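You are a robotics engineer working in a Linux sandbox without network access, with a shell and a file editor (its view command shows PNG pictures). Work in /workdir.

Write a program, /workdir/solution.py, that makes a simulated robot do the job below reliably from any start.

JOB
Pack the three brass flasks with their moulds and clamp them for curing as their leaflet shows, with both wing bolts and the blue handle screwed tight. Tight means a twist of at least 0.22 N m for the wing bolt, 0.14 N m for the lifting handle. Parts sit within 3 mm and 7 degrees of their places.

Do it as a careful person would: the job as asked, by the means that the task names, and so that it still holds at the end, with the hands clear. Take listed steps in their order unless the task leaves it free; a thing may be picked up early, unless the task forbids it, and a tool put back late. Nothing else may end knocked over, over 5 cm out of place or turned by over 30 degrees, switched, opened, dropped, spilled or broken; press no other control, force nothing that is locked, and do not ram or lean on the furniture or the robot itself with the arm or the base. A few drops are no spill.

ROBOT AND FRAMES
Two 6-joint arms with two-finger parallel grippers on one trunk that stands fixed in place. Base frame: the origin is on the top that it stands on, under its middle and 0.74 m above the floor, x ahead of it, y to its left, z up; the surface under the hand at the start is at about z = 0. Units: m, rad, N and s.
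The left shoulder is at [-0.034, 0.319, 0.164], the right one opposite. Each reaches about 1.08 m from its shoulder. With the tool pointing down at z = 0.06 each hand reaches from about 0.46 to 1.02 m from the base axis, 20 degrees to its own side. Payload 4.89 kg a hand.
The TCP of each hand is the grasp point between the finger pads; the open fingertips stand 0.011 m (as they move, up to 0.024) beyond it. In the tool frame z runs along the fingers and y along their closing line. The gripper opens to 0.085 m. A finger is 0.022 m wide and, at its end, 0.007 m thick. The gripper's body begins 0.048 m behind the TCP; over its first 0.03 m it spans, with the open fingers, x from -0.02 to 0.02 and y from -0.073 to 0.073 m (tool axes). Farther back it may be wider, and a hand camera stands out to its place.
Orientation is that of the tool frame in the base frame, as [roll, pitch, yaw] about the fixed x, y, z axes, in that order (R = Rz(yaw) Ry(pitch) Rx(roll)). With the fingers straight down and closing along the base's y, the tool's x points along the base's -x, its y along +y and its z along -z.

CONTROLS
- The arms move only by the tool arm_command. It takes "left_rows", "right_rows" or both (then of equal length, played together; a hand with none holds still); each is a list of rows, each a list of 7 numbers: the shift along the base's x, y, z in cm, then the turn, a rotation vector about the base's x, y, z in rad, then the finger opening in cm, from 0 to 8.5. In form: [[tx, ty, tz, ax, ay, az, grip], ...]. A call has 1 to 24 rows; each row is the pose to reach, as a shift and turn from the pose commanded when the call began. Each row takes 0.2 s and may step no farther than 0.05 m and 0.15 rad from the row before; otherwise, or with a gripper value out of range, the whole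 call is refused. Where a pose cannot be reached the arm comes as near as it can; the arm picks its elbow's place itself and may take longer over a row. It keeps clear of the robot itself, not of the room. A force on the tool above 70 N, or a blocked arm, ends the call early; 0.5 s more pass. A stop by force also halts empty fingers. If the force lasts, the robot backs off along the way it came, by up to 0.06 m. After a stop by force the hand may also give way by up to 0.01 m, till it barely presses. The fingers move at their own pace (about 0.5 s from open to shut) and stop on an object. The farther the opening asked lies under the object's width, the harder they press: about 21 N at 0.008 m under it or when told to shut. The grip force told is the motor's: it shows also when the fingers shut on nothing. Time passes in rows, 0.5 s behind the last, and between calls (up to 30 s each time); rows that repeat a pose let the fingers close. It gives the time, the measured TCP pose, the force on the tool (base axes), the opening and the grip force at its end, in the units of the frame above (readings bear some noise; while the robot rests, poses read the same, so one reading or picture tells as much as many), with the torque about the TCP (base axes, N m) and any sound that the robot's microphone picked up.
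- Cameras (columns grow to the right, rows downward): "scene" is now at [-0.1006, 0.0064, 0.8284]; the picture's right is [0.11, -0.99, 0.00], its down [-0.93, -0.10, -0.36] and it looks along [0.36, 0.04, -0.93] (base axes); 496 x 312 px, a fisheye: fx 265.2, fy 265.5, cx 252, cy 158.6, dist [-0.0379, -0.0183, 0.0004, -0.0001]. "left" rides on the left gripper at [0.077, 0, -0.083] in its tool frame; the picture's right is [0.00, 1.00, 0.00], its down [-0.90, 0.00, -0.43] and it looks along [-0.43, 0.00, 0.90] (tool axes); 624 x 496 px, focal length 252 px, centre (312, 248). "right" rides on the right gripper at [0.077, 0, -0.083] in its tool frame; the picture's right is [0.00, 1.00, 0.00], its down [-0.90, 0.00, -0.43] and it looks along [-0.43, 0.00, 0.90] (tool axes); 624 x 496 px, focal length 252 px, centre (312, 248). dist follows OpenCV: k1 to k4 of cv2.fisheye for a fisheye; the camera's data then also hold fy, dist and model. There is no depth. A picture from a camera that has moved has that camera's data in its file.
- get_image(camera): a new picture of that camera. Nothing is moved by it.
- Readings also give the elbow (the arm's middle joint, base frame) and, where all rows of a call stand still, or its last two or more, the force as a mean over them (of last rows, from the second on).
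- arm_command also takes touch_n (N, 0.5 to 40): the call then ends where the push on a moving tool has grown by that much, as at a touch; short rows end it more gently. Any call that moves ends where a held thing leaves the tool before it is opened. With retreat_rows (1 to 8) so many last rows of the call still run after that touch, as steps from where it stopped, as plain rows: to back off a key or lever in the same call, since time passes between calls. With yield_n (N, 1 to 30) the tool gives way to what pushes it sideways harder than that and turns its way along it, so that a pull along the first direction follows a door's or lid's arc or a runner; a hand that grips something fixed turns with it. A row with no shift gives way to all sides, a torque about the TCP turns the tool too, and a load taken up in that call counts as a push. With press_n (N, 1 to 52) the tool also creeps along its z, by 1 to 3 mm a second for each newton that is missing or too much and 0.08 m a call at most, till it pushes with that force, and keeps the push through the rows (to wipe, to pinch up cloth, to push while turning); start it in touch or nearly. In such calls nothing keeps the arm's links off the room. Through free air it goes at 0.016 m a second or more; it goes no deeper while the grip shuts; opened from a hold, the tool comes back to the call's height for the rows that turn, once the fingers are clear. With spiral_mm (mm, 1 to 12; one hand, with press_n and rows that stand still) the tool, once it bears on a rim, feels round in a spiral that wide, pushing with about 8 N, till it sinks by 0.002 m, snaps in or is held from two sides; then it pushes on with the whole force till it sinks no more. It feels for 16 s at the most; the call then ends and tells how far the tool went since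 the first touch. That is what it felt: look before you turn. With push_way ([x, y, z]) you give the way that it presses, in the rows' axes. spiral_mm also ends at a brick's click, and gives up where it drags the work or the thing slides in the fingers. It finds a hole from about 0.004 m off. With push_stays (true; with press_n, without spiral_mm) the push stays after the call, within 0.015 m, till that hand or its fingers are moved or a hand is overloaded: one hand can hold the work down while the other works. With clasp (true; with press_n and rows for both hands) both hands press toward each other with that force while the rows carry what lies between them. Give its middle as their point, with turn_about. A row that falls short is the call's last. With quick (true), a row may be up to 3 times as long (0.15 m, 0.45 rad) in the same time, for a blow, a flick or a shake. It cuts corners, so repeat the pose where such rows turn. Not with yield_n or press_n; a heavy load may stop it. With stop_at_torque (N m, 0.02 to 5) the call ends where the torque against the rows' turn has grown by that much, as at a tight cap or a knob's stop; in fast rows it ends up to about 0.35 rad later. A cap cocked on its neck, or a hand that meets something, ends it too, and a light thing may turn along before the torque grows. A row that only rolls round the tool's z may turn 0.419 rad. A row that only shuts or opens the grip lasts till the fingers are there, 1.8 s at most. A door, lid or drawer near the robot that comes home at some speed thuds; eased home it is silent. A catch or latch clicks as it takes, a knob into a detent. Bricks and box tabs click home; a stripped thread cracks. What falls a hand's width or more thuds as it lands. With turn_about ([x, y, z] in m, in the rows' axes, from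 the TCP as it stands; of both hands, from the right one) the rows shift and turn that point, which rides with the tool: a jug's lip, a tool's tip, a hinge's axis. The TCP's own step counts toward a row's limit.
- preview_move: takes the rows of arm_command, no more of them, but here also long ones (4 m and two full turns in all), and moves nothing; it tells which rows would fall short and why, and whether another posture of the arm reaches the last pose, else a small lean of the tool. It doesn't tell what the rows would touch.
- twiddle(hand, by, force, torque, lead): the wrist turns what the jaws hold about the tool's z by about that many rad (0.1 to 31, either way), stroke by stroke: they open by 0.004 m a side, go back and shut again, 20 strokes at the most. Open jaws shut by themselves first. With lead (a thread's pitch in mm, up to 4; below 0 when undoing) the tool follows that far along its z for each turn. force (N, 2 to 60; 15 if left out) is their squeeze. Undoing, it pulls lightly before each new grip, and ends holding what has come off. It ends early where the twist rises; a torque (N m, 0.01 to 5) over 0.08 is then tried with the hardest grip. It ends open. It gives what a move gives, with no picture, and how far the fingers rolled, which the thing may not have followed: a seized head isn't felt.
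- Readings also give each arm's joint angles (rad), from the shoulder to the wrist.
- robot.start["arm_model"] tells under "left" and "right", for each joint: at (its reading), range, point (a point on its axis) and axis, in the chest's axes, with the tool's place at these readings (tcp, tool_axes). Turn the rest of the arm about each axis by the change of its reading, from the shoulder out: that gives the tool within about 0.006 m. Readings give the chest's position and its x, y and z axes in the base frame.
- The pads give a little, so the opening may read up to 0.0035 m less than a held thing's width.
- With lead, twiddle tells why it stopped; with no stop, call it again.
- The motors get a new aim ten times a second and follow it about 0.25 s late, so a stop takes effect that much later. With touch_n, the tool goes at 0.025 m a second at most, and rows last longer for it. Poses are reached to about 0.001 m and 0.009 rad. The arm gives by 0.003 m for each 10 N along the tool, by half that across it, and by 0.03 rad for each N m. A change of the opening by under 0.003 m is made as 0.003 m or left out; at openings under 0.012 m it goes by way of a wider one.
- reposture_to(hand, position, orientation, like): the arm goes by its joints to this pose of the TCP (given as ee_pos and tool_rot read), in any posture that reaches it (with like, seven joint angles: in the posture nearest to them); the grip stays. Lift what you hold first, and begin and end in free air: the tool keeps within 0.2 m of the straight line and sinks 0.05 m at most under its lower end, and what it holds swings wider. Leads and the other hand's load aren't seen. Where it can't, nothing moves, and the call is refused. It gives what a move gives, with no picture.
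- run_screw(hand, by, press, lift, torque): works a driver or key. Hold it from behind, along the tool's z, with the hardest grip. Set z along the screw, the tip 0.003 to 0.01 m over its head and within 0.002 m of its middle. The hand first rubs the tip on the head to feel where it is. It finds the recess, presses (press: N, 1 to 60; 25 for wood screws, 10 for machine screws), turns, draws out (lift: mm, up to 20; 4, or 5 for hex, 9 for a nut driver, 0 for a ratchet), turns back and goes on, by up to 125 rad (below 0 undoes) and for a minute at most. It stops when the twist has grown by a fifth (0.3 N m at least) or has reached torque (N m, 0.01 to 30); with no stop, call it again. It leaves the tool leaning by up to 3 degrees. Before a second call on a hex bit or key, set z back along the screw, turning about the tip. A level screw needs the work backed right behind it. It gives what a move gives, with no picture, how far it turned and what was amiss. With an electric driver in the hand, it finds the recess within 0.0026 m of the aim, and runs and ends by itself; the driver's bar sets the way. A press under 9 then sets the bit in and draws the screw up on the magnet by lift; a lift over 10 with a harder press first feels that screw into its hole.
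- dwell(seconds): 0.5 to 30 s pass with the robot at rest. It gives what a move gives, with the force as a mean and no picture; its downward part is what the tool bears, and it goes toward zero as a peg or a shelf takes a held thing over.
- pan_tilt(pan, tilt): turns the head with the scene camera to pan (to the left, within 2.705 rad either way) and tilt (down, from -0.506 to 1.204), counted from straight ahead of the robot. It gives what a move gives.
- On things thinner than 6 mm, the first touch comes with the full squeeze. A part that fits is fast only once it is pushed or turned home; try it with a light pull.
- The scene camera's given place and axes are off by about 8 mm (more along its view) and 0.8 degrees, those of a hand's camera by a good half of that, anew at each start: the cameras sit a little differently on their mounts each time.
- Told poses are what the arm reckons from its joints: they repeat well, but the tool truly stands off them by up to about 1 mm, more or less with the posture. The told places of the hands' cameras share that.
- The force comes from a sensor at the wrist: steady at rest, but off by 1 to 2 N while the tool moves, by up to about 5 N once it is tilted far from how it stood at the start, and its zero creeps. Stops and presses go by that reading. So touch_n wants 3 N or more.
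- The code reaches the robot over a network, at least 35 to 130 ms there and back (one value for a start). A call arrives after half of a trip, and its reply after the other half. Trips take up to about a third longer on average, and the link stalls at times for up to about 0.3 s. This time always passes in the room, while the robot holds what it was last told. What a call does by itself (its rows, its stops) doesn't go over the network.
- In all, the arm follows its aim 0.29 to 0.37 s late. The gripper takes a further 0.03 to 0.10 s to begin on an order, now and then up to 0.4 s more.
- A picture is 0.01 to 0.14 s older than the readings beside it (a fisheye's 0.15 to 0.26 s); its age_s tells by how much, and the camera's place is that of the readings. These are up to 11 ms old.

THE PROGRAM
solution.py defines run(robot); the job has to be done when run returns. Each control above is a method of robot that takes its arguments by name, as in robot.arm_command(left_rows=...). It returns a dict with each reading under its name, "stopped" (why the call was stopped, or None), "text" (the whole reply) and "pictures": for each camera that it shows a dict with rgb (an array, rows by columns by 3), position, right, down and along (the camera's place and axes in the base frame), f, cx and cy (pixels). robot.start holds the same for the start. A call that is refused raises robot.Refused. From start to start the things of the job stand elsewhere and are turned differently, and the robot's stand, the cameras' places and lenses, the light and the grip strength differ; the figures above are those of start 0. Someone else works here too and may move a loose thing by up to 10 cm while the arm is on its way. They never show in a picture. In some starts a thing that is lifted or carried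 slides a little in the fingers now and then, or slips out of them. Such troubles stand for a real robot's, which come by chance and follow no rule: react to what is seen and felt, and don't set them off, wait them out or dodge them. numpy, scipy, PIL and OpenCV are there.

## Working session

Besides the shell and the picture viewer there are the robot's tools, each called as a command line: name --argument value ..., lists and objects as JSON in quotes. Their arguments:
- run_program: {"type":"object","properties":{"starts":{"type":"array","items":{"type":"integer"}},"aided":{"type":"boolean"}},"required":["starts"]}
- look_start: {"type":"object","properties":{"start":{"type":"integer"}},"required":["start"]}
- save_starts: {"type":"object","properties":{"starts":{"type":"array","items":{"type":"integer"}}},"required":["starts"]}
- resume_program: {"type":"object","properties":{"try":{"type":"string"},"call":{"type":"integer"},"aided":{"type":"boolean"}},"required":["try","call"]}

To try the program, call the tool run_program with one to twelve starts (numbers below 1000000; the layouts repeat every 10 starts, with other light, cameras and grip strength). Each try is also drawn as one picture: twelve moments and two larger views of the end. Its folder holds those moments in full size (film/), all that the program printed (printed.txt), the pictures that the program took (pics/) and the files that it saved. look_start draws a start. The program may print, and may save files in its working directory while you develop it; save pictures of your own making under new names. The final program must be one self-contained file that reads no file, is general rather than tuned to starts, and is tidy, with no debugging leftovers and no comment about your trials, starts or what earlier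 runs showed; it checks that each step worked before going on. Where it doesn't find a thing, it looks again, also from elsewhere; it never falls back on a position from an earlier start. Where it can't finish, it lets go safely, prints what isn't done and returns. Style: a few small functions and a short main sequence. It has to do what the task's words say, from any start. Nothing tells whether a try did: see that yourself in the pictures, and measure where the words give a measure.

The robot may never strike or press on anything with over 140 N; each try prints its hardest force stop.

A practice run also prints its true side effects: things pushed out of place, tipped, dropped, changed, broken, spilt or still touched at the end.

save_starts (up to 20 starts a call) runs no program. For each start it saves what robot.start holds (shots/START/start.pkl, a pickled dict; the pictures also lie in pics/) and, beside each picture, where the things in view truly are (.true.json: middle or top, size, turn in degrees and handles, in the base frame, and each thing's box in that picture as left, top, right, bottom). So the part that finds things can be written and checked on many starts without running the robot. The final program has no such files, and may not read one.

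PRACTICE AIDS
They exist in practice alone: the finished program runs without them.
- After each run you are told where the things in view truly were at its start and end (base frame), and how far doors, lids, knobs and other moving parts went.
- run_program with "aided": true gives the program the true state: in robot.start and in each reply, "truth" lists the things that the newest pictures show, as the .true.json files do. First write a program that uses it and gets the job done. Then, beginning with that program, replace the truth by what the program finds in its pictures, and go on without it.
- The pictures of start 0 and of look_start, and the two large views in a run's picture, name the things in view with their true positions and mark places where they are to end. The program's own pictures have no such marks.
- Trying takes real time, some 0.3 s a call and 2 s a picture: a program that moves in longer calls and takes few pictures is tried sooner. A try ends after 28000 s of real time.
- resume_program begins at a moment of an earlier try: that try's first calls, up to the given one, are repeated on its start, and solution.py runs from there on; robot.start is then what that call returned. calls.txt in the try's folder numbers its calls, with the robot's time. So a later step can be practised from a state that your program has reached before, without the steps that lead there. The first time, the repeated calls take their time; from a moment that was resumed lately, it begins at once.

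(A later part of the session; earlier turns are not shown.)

```bash
cd /workdir/dev; cat p6_job.py; cat hooks.py; cat build.sh resume.sh ed.py
```

```text
# ---------------------------------------------------------------- choosing a grip

SPINS = [turn("z", k * 30 * DEG) for k in range(12)]
Plan = collections.namedtuple("Plan", "cost arm grip opening aside spin end_spin")


def grip_on(kind, tilt=0.0):
    """The tool's pose in a part's frame, with the fingers' lowest corner at the part's `tip`."""
    reach, half = fingertip(kind.width), 0.011
    back = shift((reach - half) * np.sin(tilt), 0, kind.tip + reach * np.cos(tilt) + half * abs(np.sin(tilt)))
    return back @ pointing_down(0, tilt)


@functools.cache
def grips(kind):
    """Ways to take a part, plainest first: cost, the tool's pose in the part's frame, opening, sideways approach."""
    shifts = [(x, z) for x in ((0, 12, -12) if kind in (LOWER, UPPER, LID, PLATE) else [0])
              for z in ((0, 6) if kind in (LOWER, UPPER) else [0])]
    asides = [0] if kind in IN_RACK else (0, 35, -35)
    ways = [(abs(tilt) / 12 + abs(x) / 4 + z / 2 + (9 - play) / 1.5 + abs(aside) / 10,
             shift(x * MM, 0, z * MM) @ grip_on(kind, tilt * DEG), kind.width + play * MM, aside * MM)
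            for tilt, (x, z), play, aside in itertools.product(range(-48, 49, 8), shifts, (9, 5), asides)]
    return sorted(ways, key=lambda way: way[0])


def approach(pose, aside=0.0, height=RISE):
    """The tool's poses on its way up from a grip: straight at first, then also along the fingers' closing line."""
    return [pose] + [shift(z=0.02 + share * (height - 0.02)) @ pose @ shift(y=share * aside) for share in (0, 0.3, 0.6, 1)]


def headroom(bench, goal):
    """How far over its goal a part is carried: clear of the stack, on which only the screws may stand higher."""
    top = max(part.points[:, 2].max() for part in bench.packed if part.kind not in IN_RACK)
    return max(RISE, top + 0.022 - goal[2, 3]) if norm((goal[:3, 3] - bench.packed[0].place)[:2]) < 0.07 else RISE


def best_plan(bench, thing, goal, extra=()):
    """The way to take a thing to its goal that leaves the most room, with turns of their frames; or None."""
    kind, height, best, least = thing.kind, headroom(bench, goal), None, np.inf
    for arm, handicap in ((bench.left, 0.0), (bench.right, 12.0)):
        space = Space(bench, arm, REST[bench.other(arm).side], extra)
        for (cost, grip, opening, aside), spin in itertools.product(grips(kind), SPINS[::1 if kind.is_round else 6]):
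            if cost + handicap >= least:
                break
            path, hand = approach(thing.pose @ spin @ grip, aside), hand_spheres(opening)
            cost += handicap + 0.3 * norm(offset(arm.aim, path[0])[3:]) + space.pinch_at(path, hand)
            if cost >= least or not space.has_exit(path[-1], hand):
                continue
            same_way = SPINS[0 if (thing.pose @ spin)[:3, 0] @ goal[:3, 0] > 0 else 6]
            for end_spin in SPINS if kind.is_round or kind is BOLT else [same_way]:
                end = approach(goal @ end_spin @ grip, height=height)
                total = cost + 0.3 * norm(offset(path[0], end[0])[3:])
                if total < least and (total := total + space.pinch_at(end, hand_spheres(kind.width + PLAY))) < least:
                    best, least = Plan(total, arm, grip, opening, aside, spin, end_spin), total
    return best


def hardship(bench, thing):
    """The cost of taking a thing once the flasks stand at their full height."""
    base = bench.packed[0]
    plan = best_plan(bench, thing, base.pose @ shift(z=0.15), [planes_of(prism(OCTAGON, 0, 143)) @ inv(base.pose)])
    return plan.cost if plan else np.inf


def free_spots(bench, kind, near):
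    """Poses on the table, nearest first, with room for a part and for the fingers."""
    base = bench.packed[0]
    taken = np.vstack([thing.points[::3, :2] for thing in bench.things])
    spots = [shift(*base.place[:2] + [x, y]) @ turn("z", heading(base.pose))
             for x in np.arange(-0.16, 0.17, 0.02) for y in np.arange(-0.24, 0.21, 0.02)]
    return sorted((spot for spot in spots if cdist(apply(spot, kind.points[::3])[:, :2], taken).min() > 0.028),
                  key=lambda spot: norm(spot[:2, 3] - near[:2]))


# ---------------------------------------------------------------- taking and placing

def refit(view, thing, scene, least=0.5):
    """Corrects a thing's pose from a near view, which has to bear it out."""
    fit([view], [thing], LEANING if thing.kind is BOLT else UPRIGHT, scene)
    if support([view], thing, scene) < least:
        raise Failed(f"the {thing.kind.name} is not where it should be")


def refit_stack(view, bench, cover):
    """Corrects the poses of the packed parts as one, then those of the plate and what it carries."""
    for first in [k for k, part in enumerate(bench.packed) if part.kind in (BASE, PLATE)]:
        parts = bench.packed[first:]
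        whole = Thing(as_one(parts), np.eye(4))
        refit(view, whole, [cover], 0.35)
        for part in parts:
            part.pose = whole.pose @ part.pose


def grasp(arm, kind, pose):
    """Comes down to a pose with open fingers and closes them on a part."""
    for stage in (shift(z=0.02) @ pose, pose):
        if arm.line(stage, touch_n=8) and arm.pose[2, 3] - pose[2, 3] > 0.002:
            raise Failed(f"the fingers met something beside the {kind.name}")
    arm.close(kind)


def ungrasp(arm, aside=0.0):
    arm.open()
    arm.follow(approach(arm.aim, aside)[1:])


def take(bench, thing, plan):
    """Looks at a thing from just above, grips it and lifts it."""
    arm, thing.pose = plan.arm, thing.pose @ plan.spin
    rest(bench, bench.other(arm))
    arm.opening = plan.opening
    travel(bench, arm, approach(thing.pose @ plan.grip, plan.aside)[-1])
    refit(arm.look(), thing, bench.things)
    grasp(arm, thing.kind, thing.pose @ plan.grip)
    bench.things.remove(thing)
    arm.load, arm.source = Thing(thing.kind, inv(plan.grip)), (thing.pose, plan.aside)
    arm.follow(approach(arm.aim, plan.aside))


def take_one(bench, kind, goal):
    """Lifts a part of a kind, first one that lies on the stack or that the stack would hem in; gives the plan."""
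    things = bench.loose(kind)
    if len(things) > 1 and kind in (LOWER, UPPER, LID):
        things.sort(key=lambda thing: -hardship(bench, thing))
    for thing in sorted(things, key=lambda thing: norm((thing.place - goal[:3, 3])[:2]) > 0.03):
        if plan := best_plan(bench, thing, goal):
            take(bench, thing, plan)
            return plan
    raise NoWay(f"there is no room to take the {kind.name}")


def load_in(view, load):
    """The held thing as the view shows it: as it was gripped, unless it has clearly slipped or swung."""
    kind, pinch = load.kind, view.tool @ shift(z=fingertip(load.kind.width) - 0.008)
    held, score = best_fit([view], kind, [view.tool @ load.pose], AS_GRIPPED, [])
    slips = [shift(z=z * MM) @ pinch @ shift(x * MM) @ turn("y", swing * DEG) @ inv(pinch) @ held.pose
             for x, z, swing in itertools.product((-5, 0, 5), (0, -4, -9), (-16, -8, -3, 0, 3, 8, 16))]
    slipped, better = best_fit([view], kind, slips, SLIPPED, [])
    if max(score, better) < 0.45:
        raise Failed(f"the {kind.name} has shifted in the fingers")
    return slipped if better > score + 0.1 else held


def hover(bench, arm, goal):
    """Carries the load over its goal and measures how it lies in the fingers; gives the view and the load as seen."""
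    travel(bench, arm, shift(z=headroom(bench, goal)) @ goal @ inv(arm.load.pose))
    view = arm.look()
    held = load_in(view, arm.load)
    arm.load.pose = inv(view.tool) @ held.pose
    return view, held


def set_down(bench, arm, goal):
    """Lowers the load to its goal till it bears, and tells how much too high it stands."""
    pose = goal @ inv(arm.load.pose)
    arm.line(shift(z=headroom(bench, goal) - 0.008) @ pose)
    arm.line(shift(z=-0.005) @ pose, touch_n=8)
    for _ in range(3 * (arm.load.kind in IN_RACK)):
        if arm.pose[2, 3] - pose[2, 3] > 0.001:
            arm.feel_for_hole()
    return arm.pose[2, 3] - pose[2, 3]


def release(bench, arm, goal):
    """Lets go of the load at its goal; gives a view of it, and the thing."""
    thing = Thing(arm.load.kind, goal)
    bench.things.append(thing)
    ungrasp(arm)
    return arm.look(), thing


def seat_for(carrier, place, base):
    """A part's pose on its carrier; flask parts use the play between them to keep the stack over the base."""
    pose = carrier.pose @ place
    drift = offset(pose, base.pose) * [1, 1, 0, 0, 0, 0]
    drift[5] = (heading(base.pose) - heading(pose) + np.pi / 2) % np.pi - np.pi / 2
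    play = np.array([0.7 * MM] * 3 + [1.0 * DEG] * 3) * (carrier.kind is not PLATE)
    return moved(pose, np.clip(0.6 * drift, -play, play))


def sits(thing, seat):
    miss = offset(seat, thing.pose)
    skew = 0.0 if thing.kind.is_round or thing.kind is BOLT else np.sin(heading(thing.pose) - heading(seat))
    return norm(miss[:3]) < 0.003 and thing.pose[2, 2] > np.cos(4 * DEG) and abs(skew) < np.sin(4 * DEG)


def insert(bench, kind, seat):
    """Takes a part and lowers it into its seat, a little aside if it catches; gives it as it is seen to lie."""
    plan = take_one(bench, kind, seat())
    arm, spin = plan.arm, plan.end_spin
    for aside in (0.0, 0.0, 0.001, -0.001):
        view, held = hover(bench, arm, seat() @ spin)
        refit_stack(view, bench, held)
        above = arm.aim
        if set_down(bench, arm, seat() @ spin @ shift(aside)) < (0.008 if kind is SPRING else 0.0018):
            view, thing = release(bench, arm, seat() @ spin)
            refit_stack(view, bench, thing)
            refit(view, thing, bench.things, 0.4)
            return thing
        arm.line(shift(z=above[2, 3] - arm.aim[2, 3]) @ arm.aim)
    raise Failed(f"the {kind.name} does not go into its place")


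def install(bench, kind, carrier, z, x=0):
    """Sees to it that a part of a kind sits on its carrier, z mm up and x mm along."""
    seat = functools.partial(seat_for, carrier, shift(x * MM, 0, z * MM), bench.packed[0])
    bench.expected = Thing(kind, seat())
    thing = next((thing for thing in bench.loose(kind) if sits(thing, seat())), None) or insert(bench, kind, seat)
    if not sits(thing, seat()):
        raise Failed(f"the {kind.name} lies askew")
    bench.packed.append(thing)
    return thing


def make_room(bench):
    """Moves the plate away in good time if the stack would come to stand in the way of taking it."""
    (plate,) = bench.loose(PLATE)
    if hardship(bench, plate) > 5:
        for spot in free_spots(bench, PLATE, plate.place):
            if hardship(bench, Thing(PLATE, spot)) < 4 and (plan := best_plan(bench, plate, spot)):
                take(bench, plate, plan)
                hover(bench, plan.arm, spot @ plan.end_spin)
                set_down(bench, plan.arm, spot @ plan.end_spin)
                return refit(*release(bench, plan.arm, spot @ plan.end_spin), bench.things)


# ---------------------------------------------------------------- screwing

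SNUG = 0.1
# The pace of a free and of a biting turn, and the push that keeps the loose stack from turning along.
TURNING = {HANDLE: (0.25, 0.03, 28), BOLT: (0.41, 0.15, 0)}


def half_turn_start(space, thing):
    """The tool's first pose of the half turn over a screw that has the most room; or None."""
    options, hand = [(np.inf, None)], hand_spheres(thing.kind.width + PLAY)
    for spin in SPINS:
        start = shift(*thing.place) @ spin @ grip_on(thing.kind)
        poses = [start @ turn("z", angle) for angle in np.linspace(-0.2, np.pi + 0.2, 9)]
        pinch = space.pinch_at([shift(z=RISE) @ start, *poses], hand)
        if pinch < np.inf:
            options.append((pinch + abs(inverse(space.side, start)[5] + np.pi / 2), start))
    return min(options, key=lambda option: option[0])[1]


def stroke(arm, kind, angle, torque):
    """Turns the gripped screw by an angle, slowly once it bites; tells whether it has reached the torque."""
    fast, slow, push = TURNING[kind]
    end, idle = heading(arm.aim) - angle, arm.read("ft_torque")[2]
    pace, limit = fast, SNUG
    while (left := (heading(arm.aim) - end + 1) % (2 * np.pi) - 1) > 0.03:
        wound = max(0.0, arm.read("ft_torque")[2] - idle)
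        if arm.roll(min(left, 17 * pace), pace, push, stop_at_torque=max(0.03, float(limit - wound))):
            if limit >= torque:
                return True
            pace, limit = slow, torque
    return False


def grip_screw(bench, thing):
    """Grips a screw from above with the arm that has room to turn it; gives the arm and the turn that is left."""
    for arm in bench.arms:
        start = half_turn_start(Space(bench, arm, REST[bench.other(arm).side]), thing)
        if start is not None:
            rest(bench, bench.other(arm))
            arm.opening = thing.kind.width + PLAY
            travel(bench, arm, shift(z=RISE) @ start)
            refit(arm.look(), thing, bench.things, 0.4)
            lead = 0.0 if thing.kind.is_round else (heading(start) - heading(thing.pose)) % np.pi
            pose = shift(*apply(thing.pose, grip_on(thing.kind)[:3, 3]) - start[:3, 3]) @ start
            for share in (0.5, 1):
                arm.line(shift(z=RISE) @ pose @ turn("z", share * lead))
            grasp(arm, thing.kind, pose @ turn("z", lead))
            return arm, np.pi - lead
    raise NoWay(f"there is no room to turn the {thing.kind.name}")


def tighten(bench, thing, torque):
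    """Screws a thing down by half turns till it takes the torque."""
    arm, angle = grip_screw(bench, thing)
    for _ in range(18):
        tight = stroke(arm, thing.kind, angle, torque)
        thing.pose = arm.aim @ inv(grip_on(thing.kind))
        if tight:
            return ungrasp(arm)
        arm.open()
        arm.roll(-np.pi)
        arm.close(thing.kind)
        angle = np.pi
    raise Failed(f"the {thing.kind.name} does not come tight")


# ---------------------------------------------------------------- the job

def put_back(bench, arm):
    """Returns the load to where it was taken from."""
    pose, aside = arm.source
    path = approach(pose @ inv(arm.load.pose), aside)
    travel(bench, arm, path[-1])
    arm.follow(path[:0:-1])
    if arm.line(shift(z=-0.005) @ path[0], touch_n=8) and arm.load.kind in IN_RACK:
        arm.feel_for_hole()
    bench.things.append(Thing(arm.load.kind, pose))
    ungrasp(arm, aside)


def let_go(bench):
    """Puts back what is held, opens the fingers and frees the hands."""
    for arm in bench.arms:
        if arm.load:
            put_back(bench, arm)
        arm.open()
        if not Space(bench, arm).has_exit(arm.aim, arm.hand):
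            arm.line(shift(z=0.025) @ arm.aim)


def persist(bench, step, *arguments):
    """Does a step; after a mishap it lets go, finds the things anew and tries again."""
    for _ in range(4):
        try:
            return step(bench, *arguments)
        except Failed as mishap:
            print(f"Trying again: {mishap}.")
        let_go(bench)
        views = views_from(bench, bench.left, OVERVIEW)
        find_stack(bench, views)
        search(bench, views)
    return step(bench, *arguments)


def pack_and_clamp(bench):
    """The leaflet's steps; heights are in mm over the part below."""
    survey(bench)
    persist(bench, make_room)
    top = bench.packed[0]
    for mould in MOULDS:
        lower = persist(bench, install, LOWER, top, 11 if top.kind is BASE else 9.05)
        persist(bench, install, mould, lower, 7)
        upper = persist(bench, install, UPPER, lower, 19)
        top = persist(bench, install, LID, upper, 15)
    plate = persist(bench, install, PLATE, top, 9.05)
    for x in POSTS:
        persist(bench, install, SPRING, plate, 14, x)
    handle = persist(bench, install, HANDLE, plate, 11.8)
    persist(bench, tighten, handle, 0.2)
    bolts = [persist(bench, install, BOLT, plate, -82, x) for x in POSTS]
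    for bolt, torque in ((bolts[0], SNUG), (bolts[1], 0.3), (bolts[0], 0.3)):
        persist(bench, tighten, bolt, torque)
    for arm in bench.arms:
        rest(bench, arm)


def run(robot):
    bench = Bench(robot)
    try:
        pack_and_clamp(bench)
        print("Done.")
    except (Failed, robot.Refused) as reason:
        print(f"Not finished: {reason}.")
        with contextlib.suppress(Failed, robot.Refused):
            let_go(bench)


# ================================================================ development hooks
import pickle as _pk, traceback as _tb, base64 as _b64
np.set_printoptions(precision=1, suppress=True, linewidth=250)
_LOG, _LOOKS, _S = open("log.txt", "w", buffering=1), [], dict(calls=0, clock=0.0, truth=[], bench=None, step=0, skip=0, packed=[])
def _log(*a): print("%4d %6.1f" % (_S["calls"], _S["clock"]), *a, file=_LOG)
def _name(a): return a.kind.name if isinstance(a, Thing) else a.name if isinstance(a, Kind) else a.side if isinstance(a, Arm) else "%.3g" % a if isinstance(a, (int, float)) else ""
def _d(a, b): d = offset(a, b); return np.r_[d[:3] * 1000, d[3:] / DEG]
def _truth(thing):
    key = {"lower half": "lower", "upper half": "upper", "pressure plate": "plate", "wing bolt": "bolt"}.get(thing.kind.name, thing.kind.name.split()[-1])
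    c = apply(thing.pose, np.array([0, 0, .013 if key == "mould" else thing.kind.points[:, 2].max() / 2]))
    T = [t for t in _S["truth"] if key in t["name"] and (key == "base" or "base" not in t["name"])]
    if not T: return ""
    t = min(T, key=lambda t: norm(np.array(t["centre"]) - c))
    if norm(np.array(t["centre"]) - c) > .03: return ""
    return "err %s yaw %.1f tilt %s" % ((c - t["centre"]) * 1000, (heading(thing.pose) / DEG - t["yaw"] + 45) % 90 - 45, t.get("tilt"))
class _Robot:
    def __init__(s, r): s.r, s.start, s.Refused = r, r.start, r.Refused
    def __getattr__(s, n):
        def call(**k):
            r = getattr(s.r, n)(**k); _S["calls"] += 1; _S["clock"] = r.get("clock", _S["clock"])
            if n == "get_image" and r.get("truth"): _S["truth"] = r["truth"]["things"] if isinstance(r["truth"], dict) else r["truth"]
            if n == "arm_command":
                side = "left" if "left_rows" in k else "right"
                odd = [l[:260] for l in r["text"].splitlines() if not l.startswith(("clock", "left_", "right_", "chest", "head", "left joints", "right joints", "stopped", "truth"))]
                if odd or r["stopped"] and "as much as was asked" not in r["stopped"]: _log("   !", side, (r["stopped"] or "")[:200] * ("as much as was asked" not in (r["stopped"] or "")), odd, r[side + "_force"])
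            return r
        return call
def _wrap(name, after=None, before=None):
    f = globals()[name]
    def g(*a, **k):
        b = before(*a) if before else None
        try: r = f(*a, **k)
        except Failed as e:
            if after: _log(name, *map(_name, a), "FAILED", e)
            raise
        if after: _log(name, *[n for n in map(_name, a) if n], after(r, b, *a))
        return r
    globals()[name] = g
_look = Arm.look
def _lk(arm):
    v = _look(arm); b = _S["bench"]
    _LOOKS.append(dict(call=_S["calls"], side=arm.side, mount=arm.mount.copy(), opening=float(arm.read("grip_width")), tool=v.tool, aim=arm.aim, things=[(t.kind.name, t.pose) for t in b.things], packed=[b.things.index(t) for t in b.packed], load=arm.load and (arm.load.kind.name, arm.load.pose), truth=_S["truth"]))
    _pk.dump(_LOOKS, open("looks.pkl", "wb")); return v
Arm.look = _lk
_wrap("calibrate", lambda r, _, b, a, *v: a.mount * 1000)
_wrap("recognise", lambda r, _, b, v: "%d views, missing %s" % (len(v), [k.name for k in missing(b)]))
_wrap("take", lambda r, _, b, t, p: "%s cost %.1f tilt %.0f aside %.0f w %.4f g %.1f" % (p.arm.side, p.cost, np.arcsin(-p.grip[0, 2]) / DEG, p.aside * 1000, p.arm.read("grip_width"), p.arm.read("grasp_force")))
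def _mid(t, p): return p @ shift(*t.kind.points.mean(0))
_wrap("refit", lambda r, p, v, t, sc, *l: "s %.2f moved %s %s" % (support([v], t, sc), _d(_mid(t, p), _mid(t, t.pose))[[0, 1, 5]], _truth(t)), lambda v, t, *a: t.pose)
_bf = best_fit
def best_fit(*a):
    r = _bf(*a); _S["fits"] = _S.get("fits", [])[-1:] + [r]; return r
_wrap("hover", lambda r, p, b, a, g: "s %.2f/%.2f slid %s (free %s) miss %s %s" % (*[f[1] for f in _S["fits"]], _d(np.eye(4), inv(p) @ a.load.pose)[:5], _d(np.eye(4), inv(r[0].tool @ p) @ _S["fits"][1][0].pose)[[0, 2, 4]], _d(a.aim, r[0].tool)[:3], _truth(r[1])), lambda b, a, g: a.load.pose)
_wrap("set_down", lambda r, _, b, a, g: "dz %.1f F %s" % (r * 1000, a.read("force")))
_wrap("install", lambda r, _, b, k, c, *a: "on carrier %s on base %s" % (_d(c.pose, r.pose)[[0, 1, 5]], _d(b.packed[0].pose, r.pose)[[0, 1, 5]]))
_roll = Arm.roll
def _rl(a, angle, *r, **k):
    h = heading(a.aim); s = _roll(a, angle, *r, **k)
    if angle > 0: _log("roll %.2f stop %s %.2f turned %.2f at %s T %.2f F %s w %.1f g %.0f" % (angle, s, k["stop_at_torque"], (h - heading(a.aim)) % (2 * np.pi), a.pose[:3, 3] * 1000, a.read("ft_torque")[2], a.read("force"), a.read("grip_width") * 1000, a.read("grasp_force")))
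    return s
Arm.roll = _rl
def _yaws(b, arm):
    arm.look(); p = b.packed[0].place
    return [(t["name"][:5], round(t["centre"][2] * 1000), t["yaw"]) for t in sorted(_S["truth"], key=lambda t: t["centre"][2]) if norm(t["centre"][:2] - p[:2]) < .07 and "mould" not in t["name"]]
_wrap("tighten", lambda r, _, b, *a: _yaws(b, b.left) if _S["truth"] else "")
_wrap("put_back", lambda r, _, b, *a: "")
_persist = persist
def persist(b, step, *a):
    _S["step"] += 1
    if _S["step"] <= _S["skip"]: return _S["packed"].pop(0) if step is install else None
    _pk.dump(dict(step=_S["step"] - 1, things=[(t.kind.name, t.pose) for t in b.things], packed=[b.things.index(t) for t in b.packed], room=b.room, arms=[(x.mount, x.bias, x.aim, x.opening) for x in b.arms]), open("state%04d.pkl" % _S["calls"], "wb"))
    _log("==", *map(_name, a)); return _persist(b, step, *a)
_init = Bench.__init__
def _bi(b, robot): _init(b, robot); _S["bench"] = b
Bench.__init__ = _bi
def _resume(blob, calls):
    st = _pk.loads(_b64.b64decode(blob)); K = {k.name: k for k in [*KIT, BOLT, RACK]}
    def sv(b):
        b.things = [Thing(K[n], p) for n, p in st["things"]]; b.packed = [b.things[i] for i in st["packed"]]; b.room = st["room"]
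        for x, (m, bias, aim, op) in zip(b.arms, st["arms"]): x.mount, x.aim, x.opening = m, aim, op; x.bias = bias if np.shape(bias) == (3,) else np.zeros(3)
        _S.update(skip=st.get("step", len(b.packed)), packed=b.packed[1:], calls=calls)
    globals()["survey"] = sv
_run = run
def run(robot):
    try: _run(_Robot(robot))
    except Exception: _log(_tb.format_exc()); raise
    finally: _log("end")
cd /workdir/dev; cat p1_geometry.py p2_shapes.py p3_vision.py p4_motion.py p5_survey.py p6_job.py $* > ../solution.py; python3 -m py_compile ../solution.py && wc -l ../solution.py; rm -rf ../__pycache__
# resume.sh RUN STATE_NO CALL [extra.py]
cd /workdir/dev; python3 -c "
import base64;print('_resume(%r,$3)'%base64.b64encode(open('../runs/$1/state%04d.pkl'%$2,'rb').read()))" > _res.py; bash build.sh hooks.py _res.py $4
def sub(f,a,b,n=1):
    s=open(f).read(); assert s.count(a)>=1,(f,a); open(f,'w').write(s.replace(a,b) if n==0 else s.replace(a,b,n))
def between(f,a,b,new):
    s=open(f).read(); i=s.index(a); j=s.index(b,i) if b else len(s); open(f,'w').write(s[:i]+new+s[j:])
P1,P2,P3,P4,P5,P6='p1_geometry.py p2_shapes.py p3_vision.py p4_motion.py p5_survey.py p6_job.py'.split()
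```

```bash
cd /workdir; ls runs; cat runs/017_start8/log.txt | cut -c1-220
```

```text
002_start1
003_start0
004_start0
005_start0
006_start0
006_start1
006_start2
006_start3
006_start4
006_start5
006_start6
006_start7
006_start8
006_start9
007_start0
008_start0
009_start0
010_start0
011_start0
012_start0
012_start2
012_start6
012_start8
013_start0
014_start6
015_start0
016_start8
017_start8
 303    0.0 == handle 0.2
 305  511.5 refit handle 0.4 s 0.80 moved [-0.4  0.1  2.9] err [-0.1  0.4 -0. ] yaw -16.2 tilt 0
 311  525.2 roll 3.14 stop False 0.10 turned 3.14 at [ 311.6 -158.6  217. ] T 0.04 F [1.5 0.  1.8] w 34.0 g 23
 315  537.5 roll 3.14 stop False 0.10 turned 3.14 at [ 311.8 -158.9  216.5] T 0.05 F [-0.9  0.3  1.7] w 34.0 g 23
 319  547.5 roll 3.14 stop False 0.10 turned 3.14 at [ 311.9 -158.7  216.2] T 0.02 F [-0.8 -1.5  1.6] w 34.0 g 23
 323  558.1 roll 3.14 stop False 0.10 turned 3.14 at [ 311.9 -158.8  215.7] T 0.05 F [-0.2  0.   1.5] w 34.0 g 23
 327  568.2 roll 3.14 stop False 0.10 turned 3.14 at [ 311.6 -158.6  215. ] T 0.01 F [ 1.4 -1.1  1.6] w 34.0 g 23
 331  580.4 roll 3.14 stop False 0.10 turned 3.14 at [ 311.3 -158.9  214.4] T 0.03 F [-0.1  0.4  1.4] w 34.0 g 22
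 335  590.7 roll 3.14 stop False 0.10 turned 3.14 at [ 311.6 -159.   213.7] T 0.04 F [-0.8 -0.5  1.3] w 34.0 g 22
 339  600.0    ! left stopped in row 17 (left hand): the torque grew by the amount asked; the commanded pose is now the measured one [] [0.7, 0.2, 3.1]
 339  600.0 roll 3.14 stop True 0.10 turned 2.94 at [ 312.1 -159.1  213.2] T -0.12 F [0.7 0.2 3.1] w 34.0 g 24
 340  601.6    ! left stopped in row 6 (left hand): the torque grew by the amount asked; the commanded pose is now the measured one [] [-0.1, 0.0, 2.4]
 340  601.6 roll 0.20 stop True 0.20 turned 0.01 at [ 312.5 -159.2  213. ] T -0.19 F [-0.1  0.   2.4] w 34.0 g 23
 343  604.3 tighten handle 0.2 [('lower', 26, -91.0), ('flask', 31, -91.0), ('upper', 39, -91.0), ('flask', 51, -91.0), ('lower', 69, -91.0), ('upper', 82, -91.0), ('flask', 94, -91.0), ('lower', 112, -91.0), ('upper', 1
 343  604.3 == wing bolt pressure plate -82 -60
 346  614.2 refit wing bolt s 0.79 moved [0.9 0.6 0.2] err [0.6 2.  0.1] yaw -0.7 tilt 1
 350  620.9 take wing bolt left cost 0.5 tilt -0 aside 0 w 0.0441 g 28.5
 352  624.0 hover left s 0.78/0.78 slid [ 0.4 -0.5  0.  -0.2  0. ] (free [ 1.8 -2.  -1.1]) miss [ 0.3 -0.  -0.3] err [-0.2  2.   0.5] yaw -0.6 tilt 1
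 352  624.0 refit base 0.35 s 0.39 moved [-0.3 -0.2  0.8] 
 352  624.0 refit pressure plate 0.35 s 0.42 moved [ 0.5 -0.1  2. ] 
 355  641.3    ! left stopped in row 2 (left hand): it sank and bears again, or is held from two sides; the commanded pose is now the measured one ['the left tool went since the first touch: [0.0035, -0.0023, -0.0202]'] 
 356  660.4    ! left  ['the left tool went since the first touch: [-0.0039, -0.0018, -0.0806]'] [-0.5, 0.5, 0.8]
 357  679.4    ! left  ['the left tool went since the first touch: [-0.0009, 0.0005, -0.0005]'] [2.1, -1.0, 6.5]
 357  679.4 set_down left dz 2.9 F [ 2.1 -1.   6.5]
 360  682.5 hover left s 0.73/0.78 slid [-0.8 -1.1  0.  -0.4  0. ] (free [-9.9  3.5  4.3]) miss [-0.5  0.7 -1.9] err [ 0.3  1.1 -0.6] yaw 0.0 tilt 2
 360  682.5 refit base 0.35 s 0.51 moved [-0.3  0.6  2.6] 
 360  682.5 refit pressure plate 0.35 s 0.54 moved [-0.2  0.1  1.2] 
 364  715.5    ! left stopped in row 2 (left hand): it sank and bears again, or is held from two sides; the commanded pose is now the measured one ['the left tool went since the first touch: [0.0065, 0.0012, -0.0042]'] [
 364  715.5 set_down left dz -1.2 F [0.2 0.6 1.2]
 367  718.2 refit  base  0.35 FAILED the base is not where it should be
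 367  718.2 install  wing bolt pressure plate -82 -60 FAILED the base is not where it should be
 382  741.1 recognise 6 views, missing []
 382  741.1 install wing bolt pressure plate -82 -60 on carrier [ 0.  58.   4.2] on base [ 0.3 58.2  6.7]
 382  741.1 == wing bolt pressure plate -82 60
 384  748.5 refit wing bolt s 0.70 moved [-0.2 -0.4  0. ] err [0.2 0.9 0.1] yaw -0.8 tilt 1
 388  755.1 take wing bolt left cost 2.5 tilt -24 aside 0 w 0.0441 g 27.6
 390  758.4 hover left s 0.58/0.65 slid [-0.1  0.2  0.   0.  -0. ] (free [-29.   -0.2  12.5]) miss [ 0.2  0.5 -0. ] err [-0.7  0.7 -0.2] yaw -0.2 tilt 1
 390  758.4 refit base 0.35 s 0.60 moved [ 0.6  0.3 -0.4] 
 390  758.4 refit pressure plate 0.35 s 0.56 moved [ 0.1  0.3 -0.3] 
 392  766.8 set_down left dz -0.2 F [-1.2 -3.7 -0.5]
 395  769.5 refit base 0.35 s 0.46 moved [ 0.4  0.3 -0. ] 
 395  769.5 refit pressure plate 0.35 s 0.53 moved [ 0.   0.9 -0.7] 
 395  769.5 refit wing bolt 0.4 s 0.62 moved [ 0.8 -2.1 -0.2] err [1.6 0.  0.3] yaw -0.3 tilt 0
 395  769.5 install  wing bolt pressure plate -82 60 FAILED the wing bolt lies askew
 410  792.5 recognise 6 views, missing []
 410  792.5 install wing bolt pressure plate -82 60 on carrier [  0.6 -60.9  -0.4] on base [  0.7 -59.5   1.2]
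 410  792.5 == wing bolt 0.1
 412  797.9 refit wing bolt 0.4 s 0.61 moved [-1.5  0.   0.8] err [-0.4  0.6  1. ] yaw 0.1 tilt 0
 418  808.8 roll 1.68 stop False 0.10 turned 1.68 at [313.3 -98.2 223.3] T 0.05 F [-0.2  0.8  3.4] w 44.1 g 31
 422  815.9 roll 3.14 stop False 0.10 turned 3.14 at [313.5 -98.2 222. ] T 0.05 F [ 2.9 -1.5  0.9] w 44.1 g 26
 426  823.8 roll 3.14 stop False 0.10 turned 3.14 at [313.8 -98.3 221.3] T 0.06 F [ 3.4 -1.1  0.9] w 44.1 g 30
 430  831.6 roll 3.14 stop False 0.10 turned 3.14 at [313.9 -98.  220.9] T 0.05 F [ 3.2 -1.8  1.1] w 44.1 g 30
 434  839.2 roll 3.14 stop False 0.10 turned 3.14 at [313.9 -98.2 220.5] T 0.06 F [ 2.9 -1.6  0.7] w 44.1 g 30
 438  847.8 roll 3.14 stop False 0.10 turned 3.14 at [313.9 -98.2 220. ] T 0.04 F [ 2.7 -1.8  0.7] w 44.1 g 30
 442  855.6 roll 3.14 stop False 0.10 turned 3.14 at [313.8 -98.3 219.6] T 0.06 F [ 3.  -1.4  1.2] w 44.1 g 30
 446  863.8 roll 3.14 stop False 0.10 turned 3.14 at [313.7 -98.3 218.9] T 0.04 F [ 3.  -1.4  0.4] w 44.1 g 30
 450  870.7 roll 3.14 stop False 0.10 turned 3.14 at [313.8 -98.1 218.4] T 0.04 F [ 3.1 -1.3  0.9] w 44.1 g 29
 454  877.8 roll 3.14 stop False 0.10 turned 3.14 at [314.  -98.  217.5] T 0.04 F [ 2.9 -2.   0.9] w 44.1 g 30
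 458  886.4 roll 3.14 stop False 0.10 turned 3.14 at [313.8 -98.3 217. ] T 0.05 F [ 3.4 -1.8  0.7] w 44.1 g 30
 462  893.8 roll 3.14 stop False 0.10 turned 3.14 at [313.9 -98.3 216.5] T 0.06 F [3.7 1.8 3.5] w 44.1 g 30
 466  901.2    ! left stopped in row 6 (left hand): the torque grew by the amount asked; the commanded pose is now the measured one [] [0.3, 1.1, 1.0]
 466  901.2 roll 3.14 stop True 0.10 turned 1.76 at [313.4 -97.9 215.9] T -0.09 F [0.3 1.1 1. ] w 44.1 g 30
 469  903.9 tighten wing bolt 0.1 [('lower', 26, -90.0), ('flask', 31, -90.0), ('upper', 39, -90.0), ('lower', 69, -90.0), ('upper', 82, -90.0), ('lower', 112, -90.0), ('upper', 125, -90.0), ('wing ', 128, -13.0), ('wing
 469  903.9 == wing bolt 0.3
 471  907.2 refit wing bolt 0.4 s 0.65 moved [-1.2 -0.7 -0.2] err [-1.4  0.1  0.6] yaw -0.5 tilt 0
 477  918.0 roll 2.10 stop False 0.10 turned 2.10 at [ 314.  -218.3  222.8] T 0.07 F [ 2.6 -1.7  0.6] w 44.1 g 30
 481  926.0 roll 3.14 stop False 0.10 turned 3.14 at [ 313.8 -218.5  221.5] T 0.03 F [ 2.6 -1.6  0.9] w 44.1 g 27
 485  933.0 roll 3.14 stop False 0.10 turned 3.14 at [ 314.4 -218.4  220.8] T 0.06 F [ 2.9 -2.6  0.8] w 44.1 g 26
 489  941.5 roll 3.14 stop False 0.10 turned 3.14 at [ 313.8 -218.2  220.6] T 0.09 F [-0.6  0.1  1. ] w 44.1 g 27
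 493  950.8 roll 3.14 stop False 0.10 turned 3.14 at [ 313.8 -218.3  219.7] T 0.07 F [ 3.  -2.1  0.5] w 44.1 g 26
 497  958.6 roll 3.14 stop False 0.10 turned 3.14 at [ 314.1 -218.3  219.8] T 0.06 F [ 2.6 -2.2  0.6] w 44.1 g 30
 501  966.5 roll 3.14 stop False 0.10 turned 3.14 at [ 313.9 -218.3  219. ] T 0.06 F [-0.2 -0.2  0.7] w 44.1 g 30
 505  973.9 roll 3.14 stop False 0.10 turned 3.14 at [ 314.1 -218.3  218.4] T 0.07 F [ 2.6 -2.   0.5] w 44.1 g 30
 509  982.0 roll 3.14 stop False 0.10 turned 3.14 at [ 314.  -218.2  217.7] T 0.04 F [ 3.  -1.9  0.6] w 44.1 g 30
 513  989.8 roll 3.14 stop False 0.10 turned 3.14 at [ 314.1 -218.6  216.8] T 0.06 F [ 2.6 -2.   1.1] w 44.1 g 30
 517  997.6 roll 3.14 stop False 0.10 turned 3.14 at [ 314.  -218.3  216.3] T 0.04 F [ 2.5 -0.4  0.9] w 44.1 g 30
 521 1004.6 roll 3.14 stop False 0.10 turned 3.14 at [ 314.1 -218.5  215.6] T 0.07 F [ 2.9 -1.1  0.7] w 44.1 g 30
 525 1010.9    ! left stopped in row 5 (left hand): the torque grew by the amount asked; the commanded pose is now the measured one [] [-0.3, 0.6, 0.9]
 525 1010.9 roll 3.14 stop True 0.10 turned 1.45 at [ 313.7 -217.6  215.2] T -0.13 F [-0.3  0.6  0.9] w 44.1 g 30
 526 1013.5    ! left stopped in row 5 (left hand): the torque grew by the amount asked; the commanded pose is now the measured one [] [0.0, -0.1, 1.1]
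 526 1013.5 roll 1.69 stop True 0.30 turned 0.59 at [ 313.9 -217.8  215. ] T -0.25 F [ 0.  -0.1  1.1] w 44.1 g 30
 529 1016.2 tighten wing bolt 0.3 [('lower', 26, -90.0), ('flask', 31, -90.0), ('upper', 39, -90.0), ('flask', 51, -89.0), ('lower', 69, -90.0), ('upper', 82, -90.0), ('flask', 94, -90.0), ('lower', 112, -90.0), ('upper'
 529 1016.2 == wing bolt 0.3
 531 1021.8 refit wing bolt 0.4 s 0.66 moved [-0.7 -0.5 -2.4] err [-0.7  0.6  1. ] yaw -0.4 tilt 0
 537 1031.8    ! left stopped in row 2 (left hand): the torque grew by the amount asked; the commanded pose is now the measured one [] [0.2, -0.1, 1.1]
 537 1031.8 roll 1.34 stop True 0.10 turned 0.01 at [313.2 -98.4 216.6] T -0.14 F [ 0.2 -0.1  1.1] w 44.1 g 30
 538 1034.5    ! left stopped in row 5 (left hand): the torque grew by the amount asked; the commanded pose is now the measured one [] [-0.4, 0.3, 0.8]
 538 1034.5 roll 1.32 stop True 0.30 turned 0.62 at [313.1 -98.3 216.4] T -0.24 F [-0.4  0.3  0.8] w 44.1 g 30
 541 1037.2 tighten wing bolt 0.3 [('lower', 26, -90.0), ('flask', 31, -90.0), ('upper', 39, -90.0), ('flask', 51, -89.0), ('lower', 69, -90.0), ('upper', 82, -90.0), ('flask', 94, -90.0), ('lower', 112, -90.0), ('upper'
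 542 1042.4 end
```

```bash
cd /workdir/dev; cat t11.py par.sh t12.py t15.py rl.py; ls
```

```text
from t10 import *
import lib
KINDS={k.name:k for k in [*KIT,BOLT,RACK]}
def load(s,R):
    b=R.bench=Bench(R); T,b.room=pickle.load(open(f'../tmp/world{s}.pkl','rb')); b.things=[Thing(KINDS[n],p) for n,p in T]; b.packed=b.loose(BASE); return b
class V: pass
def look(arm): v=V(); v.tool=arm.aim; return v
def stub():
    Arm.look=look; Arm.feel_for_hole=lambda a:None; lib.load_in=lambda v,l:Thing(l.kind,v.tool@l.pose); lib.fit=lambda *a,**k:None; lib.support=lambda *a,**k:1
    def sv(b): room=b.room; b.room=Bench(b.left.robot).room; travel(b,b.left,OVERVIEW[0]); swing(b,b.right,READY); rest(b,b.right); b.room=room; rest(b,b.left); out.append('rv%d'%len(views_from(b,b.right,vantages(b.packed[0].place),9)))
    lib.survey=sv; lib.persist=lambda b,f,*a:f(b,*a)
    n=[0]
    def st(arm,kind,angle,torque):
        arm.roll(angle); n[0]+=1; return n[0]%2==0
    lib.stroke=st
    tk=lib.take
    def take(b,t,p):
        sp=Space(b,p.arm,REST[b.other(p.arm).side]); tl=np.arcsin(-p.grip[0,2]); d=(p.grip-grip_on(t.kind,tl))[:3,3]*1000; pin=sp.pinch_at(approach(t.pose@p.spin@p.grip,p.aside),hand_spheres(p.opening))
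        out.append(t.kind.name[:3]+('R' if p.arm.side=='right' else '')+('%+.0f'%(tl/DEG) if abs(tl)>.01 else '')+('x%.0f'%d[0] if abs(d[0])>1 else '')+('s' if p.aside else '')+('^' if d[2]>1 else '')+('n' if p.opening<t.kind.width+.008 else '')+('(%.0f)'%pin if pin>2.5 else ''))
        return tk(b,t,p)
    lib.take=take; tg=lib.grip_screw
    def gs(b,t): a,x=tg(b,t); out.append('turn:'+a.side[0]); return a,x
    lib.grip_screw=gs
out=[]
if __name__=='__main__':
  stub()
  for s in map(int,sys.argv[1:]):
    R=Fake(s); b=load(s,R); out.clear(); t0=time.time()
    try: pack_and_clamp(b); res='ok'
    except Failed as e: res='FAIL '+str(e)
    print(s,res,'t %.0f cpu %.0f'%(R.t,time.time()-t0),' '.join(out),flush=True)
export OMP_NUM_THREADS=1 OPENBLAS_NUM_THREADS=1; cd /workdir/dev; (timeout 560 python3 $1 ${2:-0 1 2 3 4} > ../tmp/o1.txt 2>&1 & timeout 560 python3 $1 ${3:-5 6 7 8 9} > ../tmp/o2.txt 2>&1; wait); cat ../tmp/o1.txt ../tmp/o2.txt
from t11 import *
def worst(b,sp,pose,h):
    q=inverse(sp.side,pose)
    if q is None: return 'x'
    tool,links=forward(sp.side,q); hand=carried(tool,h); own=np.vstack([hand,links])
    H=np.maximum(sp.solids[...,:3]@own[:,:3].T+sp.solids[...,3:],0); g=np.hypot(H[:,:20].max(1),H[:,20:].max(1))/own[:,3]
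    names=['table','wall','board','others'][:len(b.room)]+[t.kind.name[:3] for t in b.things for _ in t.kind.solids]
    i,j=np.unravel_index(g.argmin(),g.shape); a=apart(own,sp.spheres)/own[:,3]; c=apart(hand,np.vstack([sp.pedestal,links[:20]]))/hand[:,3]
    v,n,j=min((g.min(),names[i],j),(a.min(),'robot',a.argmin()),(c.min(),'self',c.argmin()))
    part='link%d'%(j-len(hand)) if j>=len(hand) else 'body' if j<10 else 'cam' if j<16 else 'fin%d'%((j-16)%46)
    return '%s/%s %.2f'%(n,part,v)
def explain(b,t):
    print('  ',t.kind.name,t.place.round(3),'%.0f'%(heading(t.pose)/DEG))
    for arm in b.arms:
        sp=Space(b,arm,REST[b.other(arm).side])
        for k in (0,6): print('    ',arm.side[0],k,' | '.join('%+.0f %s'%(tl/DEG,worst(b,sp,t.pose@SPINS[k]@grip_on(t.kind,tl),hand_spheres(t.kind.width+PLAY))) for tl in sorted(TILTS) if inverse(arm.side,t.pose@SPINS[k]@grip_on(t.kind,tl)) is not None))
if __name__=='__main__':
  stub(); tk=lib.take
  def take(b,t,g):
    try: return tk(b,t,g)
    except Failed: explain(b,t); raise
  lib.take=take
  for s in map(int,sys.argv[1:]):
    R=Fake(s); b=load(s,R); print(s)
    try: pack_and_clamp(b)
    except Failed as e: print('  ',e)
from t11 import *
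def stack(run):
    L=pickle.load(open(f'../runs/{run}/looks.pkl','rb')); 
    for l in L[::-1]:
        T=l['truth']; B=[t for t in T if 'base' in t['name']]
        if not B: continue
        B=B[0]; S=[t for t in T if norm(np.array(t['centre'][:2])-B['centre'][:2])<.07]
        if len(S)<12: continue
        R=turn('z',-B['yaw']*DEG)[:3,:3]
        for t in sorted(S,key=lambda t:t['centre'][2]): print('  %-18s'%t['name'],((R@(np.array(t['centre'])-[*B['centre'][:2],0]))*1000).round(1),'%.1f'%((t['yaw']-B['yaw']+90)%180-90),t.get('tilt'))
        print(len(T),l['call']); return
if __name__=='__main__':
  for r in sys.argv[1:]: stack(r)
from t11 import *
import glob
from PIL import Image
def looks(run):
    L=pickle.load(open(f'../runs/{run}/looks.pkl','rb')); F=sorted(f for f in glob.glob(f'../runs/{run}/pics/*.png') if not os.path.basename(f).startswith('000') and 'scene' not in f)
    F.sort(key=lambda f:int(os.path.basename(f).split('_')[0])); assert len(F)==len(L),(len(F),len(L))
    for l,f in zip(L,F): l['file']=f
    return {l['call']:l for l in L}
def picture(l):
    p=json.load(open(l['file'][:-3]+'json')); p['rgb']=np.array(Image.open(l['file']).convert('RGB')); return p
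def view_of(l):
    v=View(picture(l),l['mount'].copy(),l['opening']); v.tool=l['tool']; return v
def scene_of(l): return [Thing(KINDS[n],p) for n,p in l['things']]
def held_of(l): return Thing(KINDS[l['load'][0]],l['tool']@l['load'][1])
def d6(a,b): d=offset(a,b); return np.r_[d[:3]*1000,d[3:]/DEG].round(1)
def crop(im,v,p,k,w=150,h=150):
    u=(v.pixels(np.array(p))*k).astype(int); x=np.clip(u[0]-w*k//2,0,im.shape[1]-w*k); y=np.clip(u[1]-h*k//2,0,im.shape[0]-h*k); return im[y:y+h*k,x:x+w*k]
def save(ims,name='../tmp/v.png',cols=3):
    ims=list(ims); ims+=[ims[0]*0]*(-len(ims)%cols); Image.fromarray(np.vstack([np.hstack(ims[i:i+cols]) for i in range(0,len(ims),cols)])).save(name)
_res.py
ba.py
ba2.py
build.sh
e1.py
e2.py
e3.py
e4.py
e5.py
e6.py
e7.py
e8.py
e9.py
ed.py
hooks.py
kin.py
lib.py
old
p1_geometry.py
p2_shapes.py
p3_vision.py
p4_motion.py
p5_survey.py
p6_job.py
par.sh
q1.py
q2.py
resume.sh
rl.py
t1.py
t10.py
t11.py
t12.py
t13.py
t14.py
t15.py
t16.py
t17.py
t18.py
t19.py
t2.py
t20.py
t3.py
t4.py
t5.py
t6.py
t7.py
t8.py
t9.py
tools.py
v1.py
v2.py
vis.py
x1.py
x2.py
x5.py
xlib.py
```

```bash
cd /workdir; for r in 008_start0 009_start0 010_start0 011_start0 012_start0 012_start2 013_start0 015_start0 016_start8; do echo "== $r: $(ls runs/$r | tr '\n' ' ' | cut -c1-400)"; tail -4 runs/$r/log.txt | cut -c1-200; done; cat runs/010_start0/log.txt | cut -c1-250 | tail -40
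```

```text
== 008_start0: calls.txt film film.png log.pkl pics printed.txt solution.py 
== 009_start0: calls.txt film film.png log.pkl pics printed.txt solution.py 
== 010_start0: calls.txt film film.png log.pkl pics printed.txt solution.py 
== 011_start0: calls.txt film film.png log.pkl pics printed.txt solution.py 
== 012_start0: calls.txt film film.png log.txt looks.pkl pics printed.txt solution.py state0041.pkl state0058.pkl state0072.pkl state0088.pkl 
 161  328.2 recognise 6 views, missing []
 163  340.9 refit lid s 0.80 moved [ 0.4  0.2 -0.1] err [ 0.  -1.3  0.1] yaw 0.0 tilt 0
 165  344.1 take  lid  FAILED the left arm fell short
 167  346.2 end
== 012_start2: calls.txt film film.png log.txt looks.pkl pics printed.txt solution.py state0041.pkl state0056.pkl state0069.pkl state0083.pkl state0096.pkl state0109.pkl state0122.pkl state0135.pkl state0168.pkl state0183.pkl state0198.pkl state0211.pkl state0224.pkl 
                     ~~~~~~~^^^^^^^^^^^
TypeError: 'float' object is not subscriptable

 240  394.2 end
== 013_start0: calls.txt film film.png printed.txt solution.py 
== 015_start0: calls.txt film film.png prev.pkl printed.txt solution.py 
== 016_start8: calls.txt film film.png log.txt looks.pkl pics printed.txt solution.py state0288.pkl state0304.pkl 
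 339  582.1 open at [ 312.5 -159.2  189.4] yaw -0.54 T [2. 3. 3.] F [ 0.  -0.3  1. ] w 42.8 
 341  584.4 [('flask cla', -91.0), ('lower fla', -91.0), ('upper fla', -91.0), ('flask lid', -92.0), ('lower fla', -91.0), ('upper fla', -91.0), ('flask lid', -91.0), ('lower fla', -92.0), ('upper fla
 342  585.7 shut at [ 311.7 -158.4  184.2] yaw 2.60 T [-8. -3.  0.] F [-0.2  0.2  1.3] w 33.3 
 348  598.5 endtail: cannot open 'runs/008_start0/log.txt' for reading: No such file or directory
tail: cannot open 'runs/009_start0/log.txt' for reading: No such file or directory
tail: cannot open 'runs/010_start0/log.txt' for reading: No such file or directory
tail: cannot open 'runs/011_start0/log.txt' for reading: No such file or directory
tail: cannot open 'runs/013_start0/log.txt' for reading: No such file or directory
tail: cannot open 'runs/015_start0/log.txt' for reading: No such file or directory
cat: runs/010_start0/log.txt: No such file or directory
```

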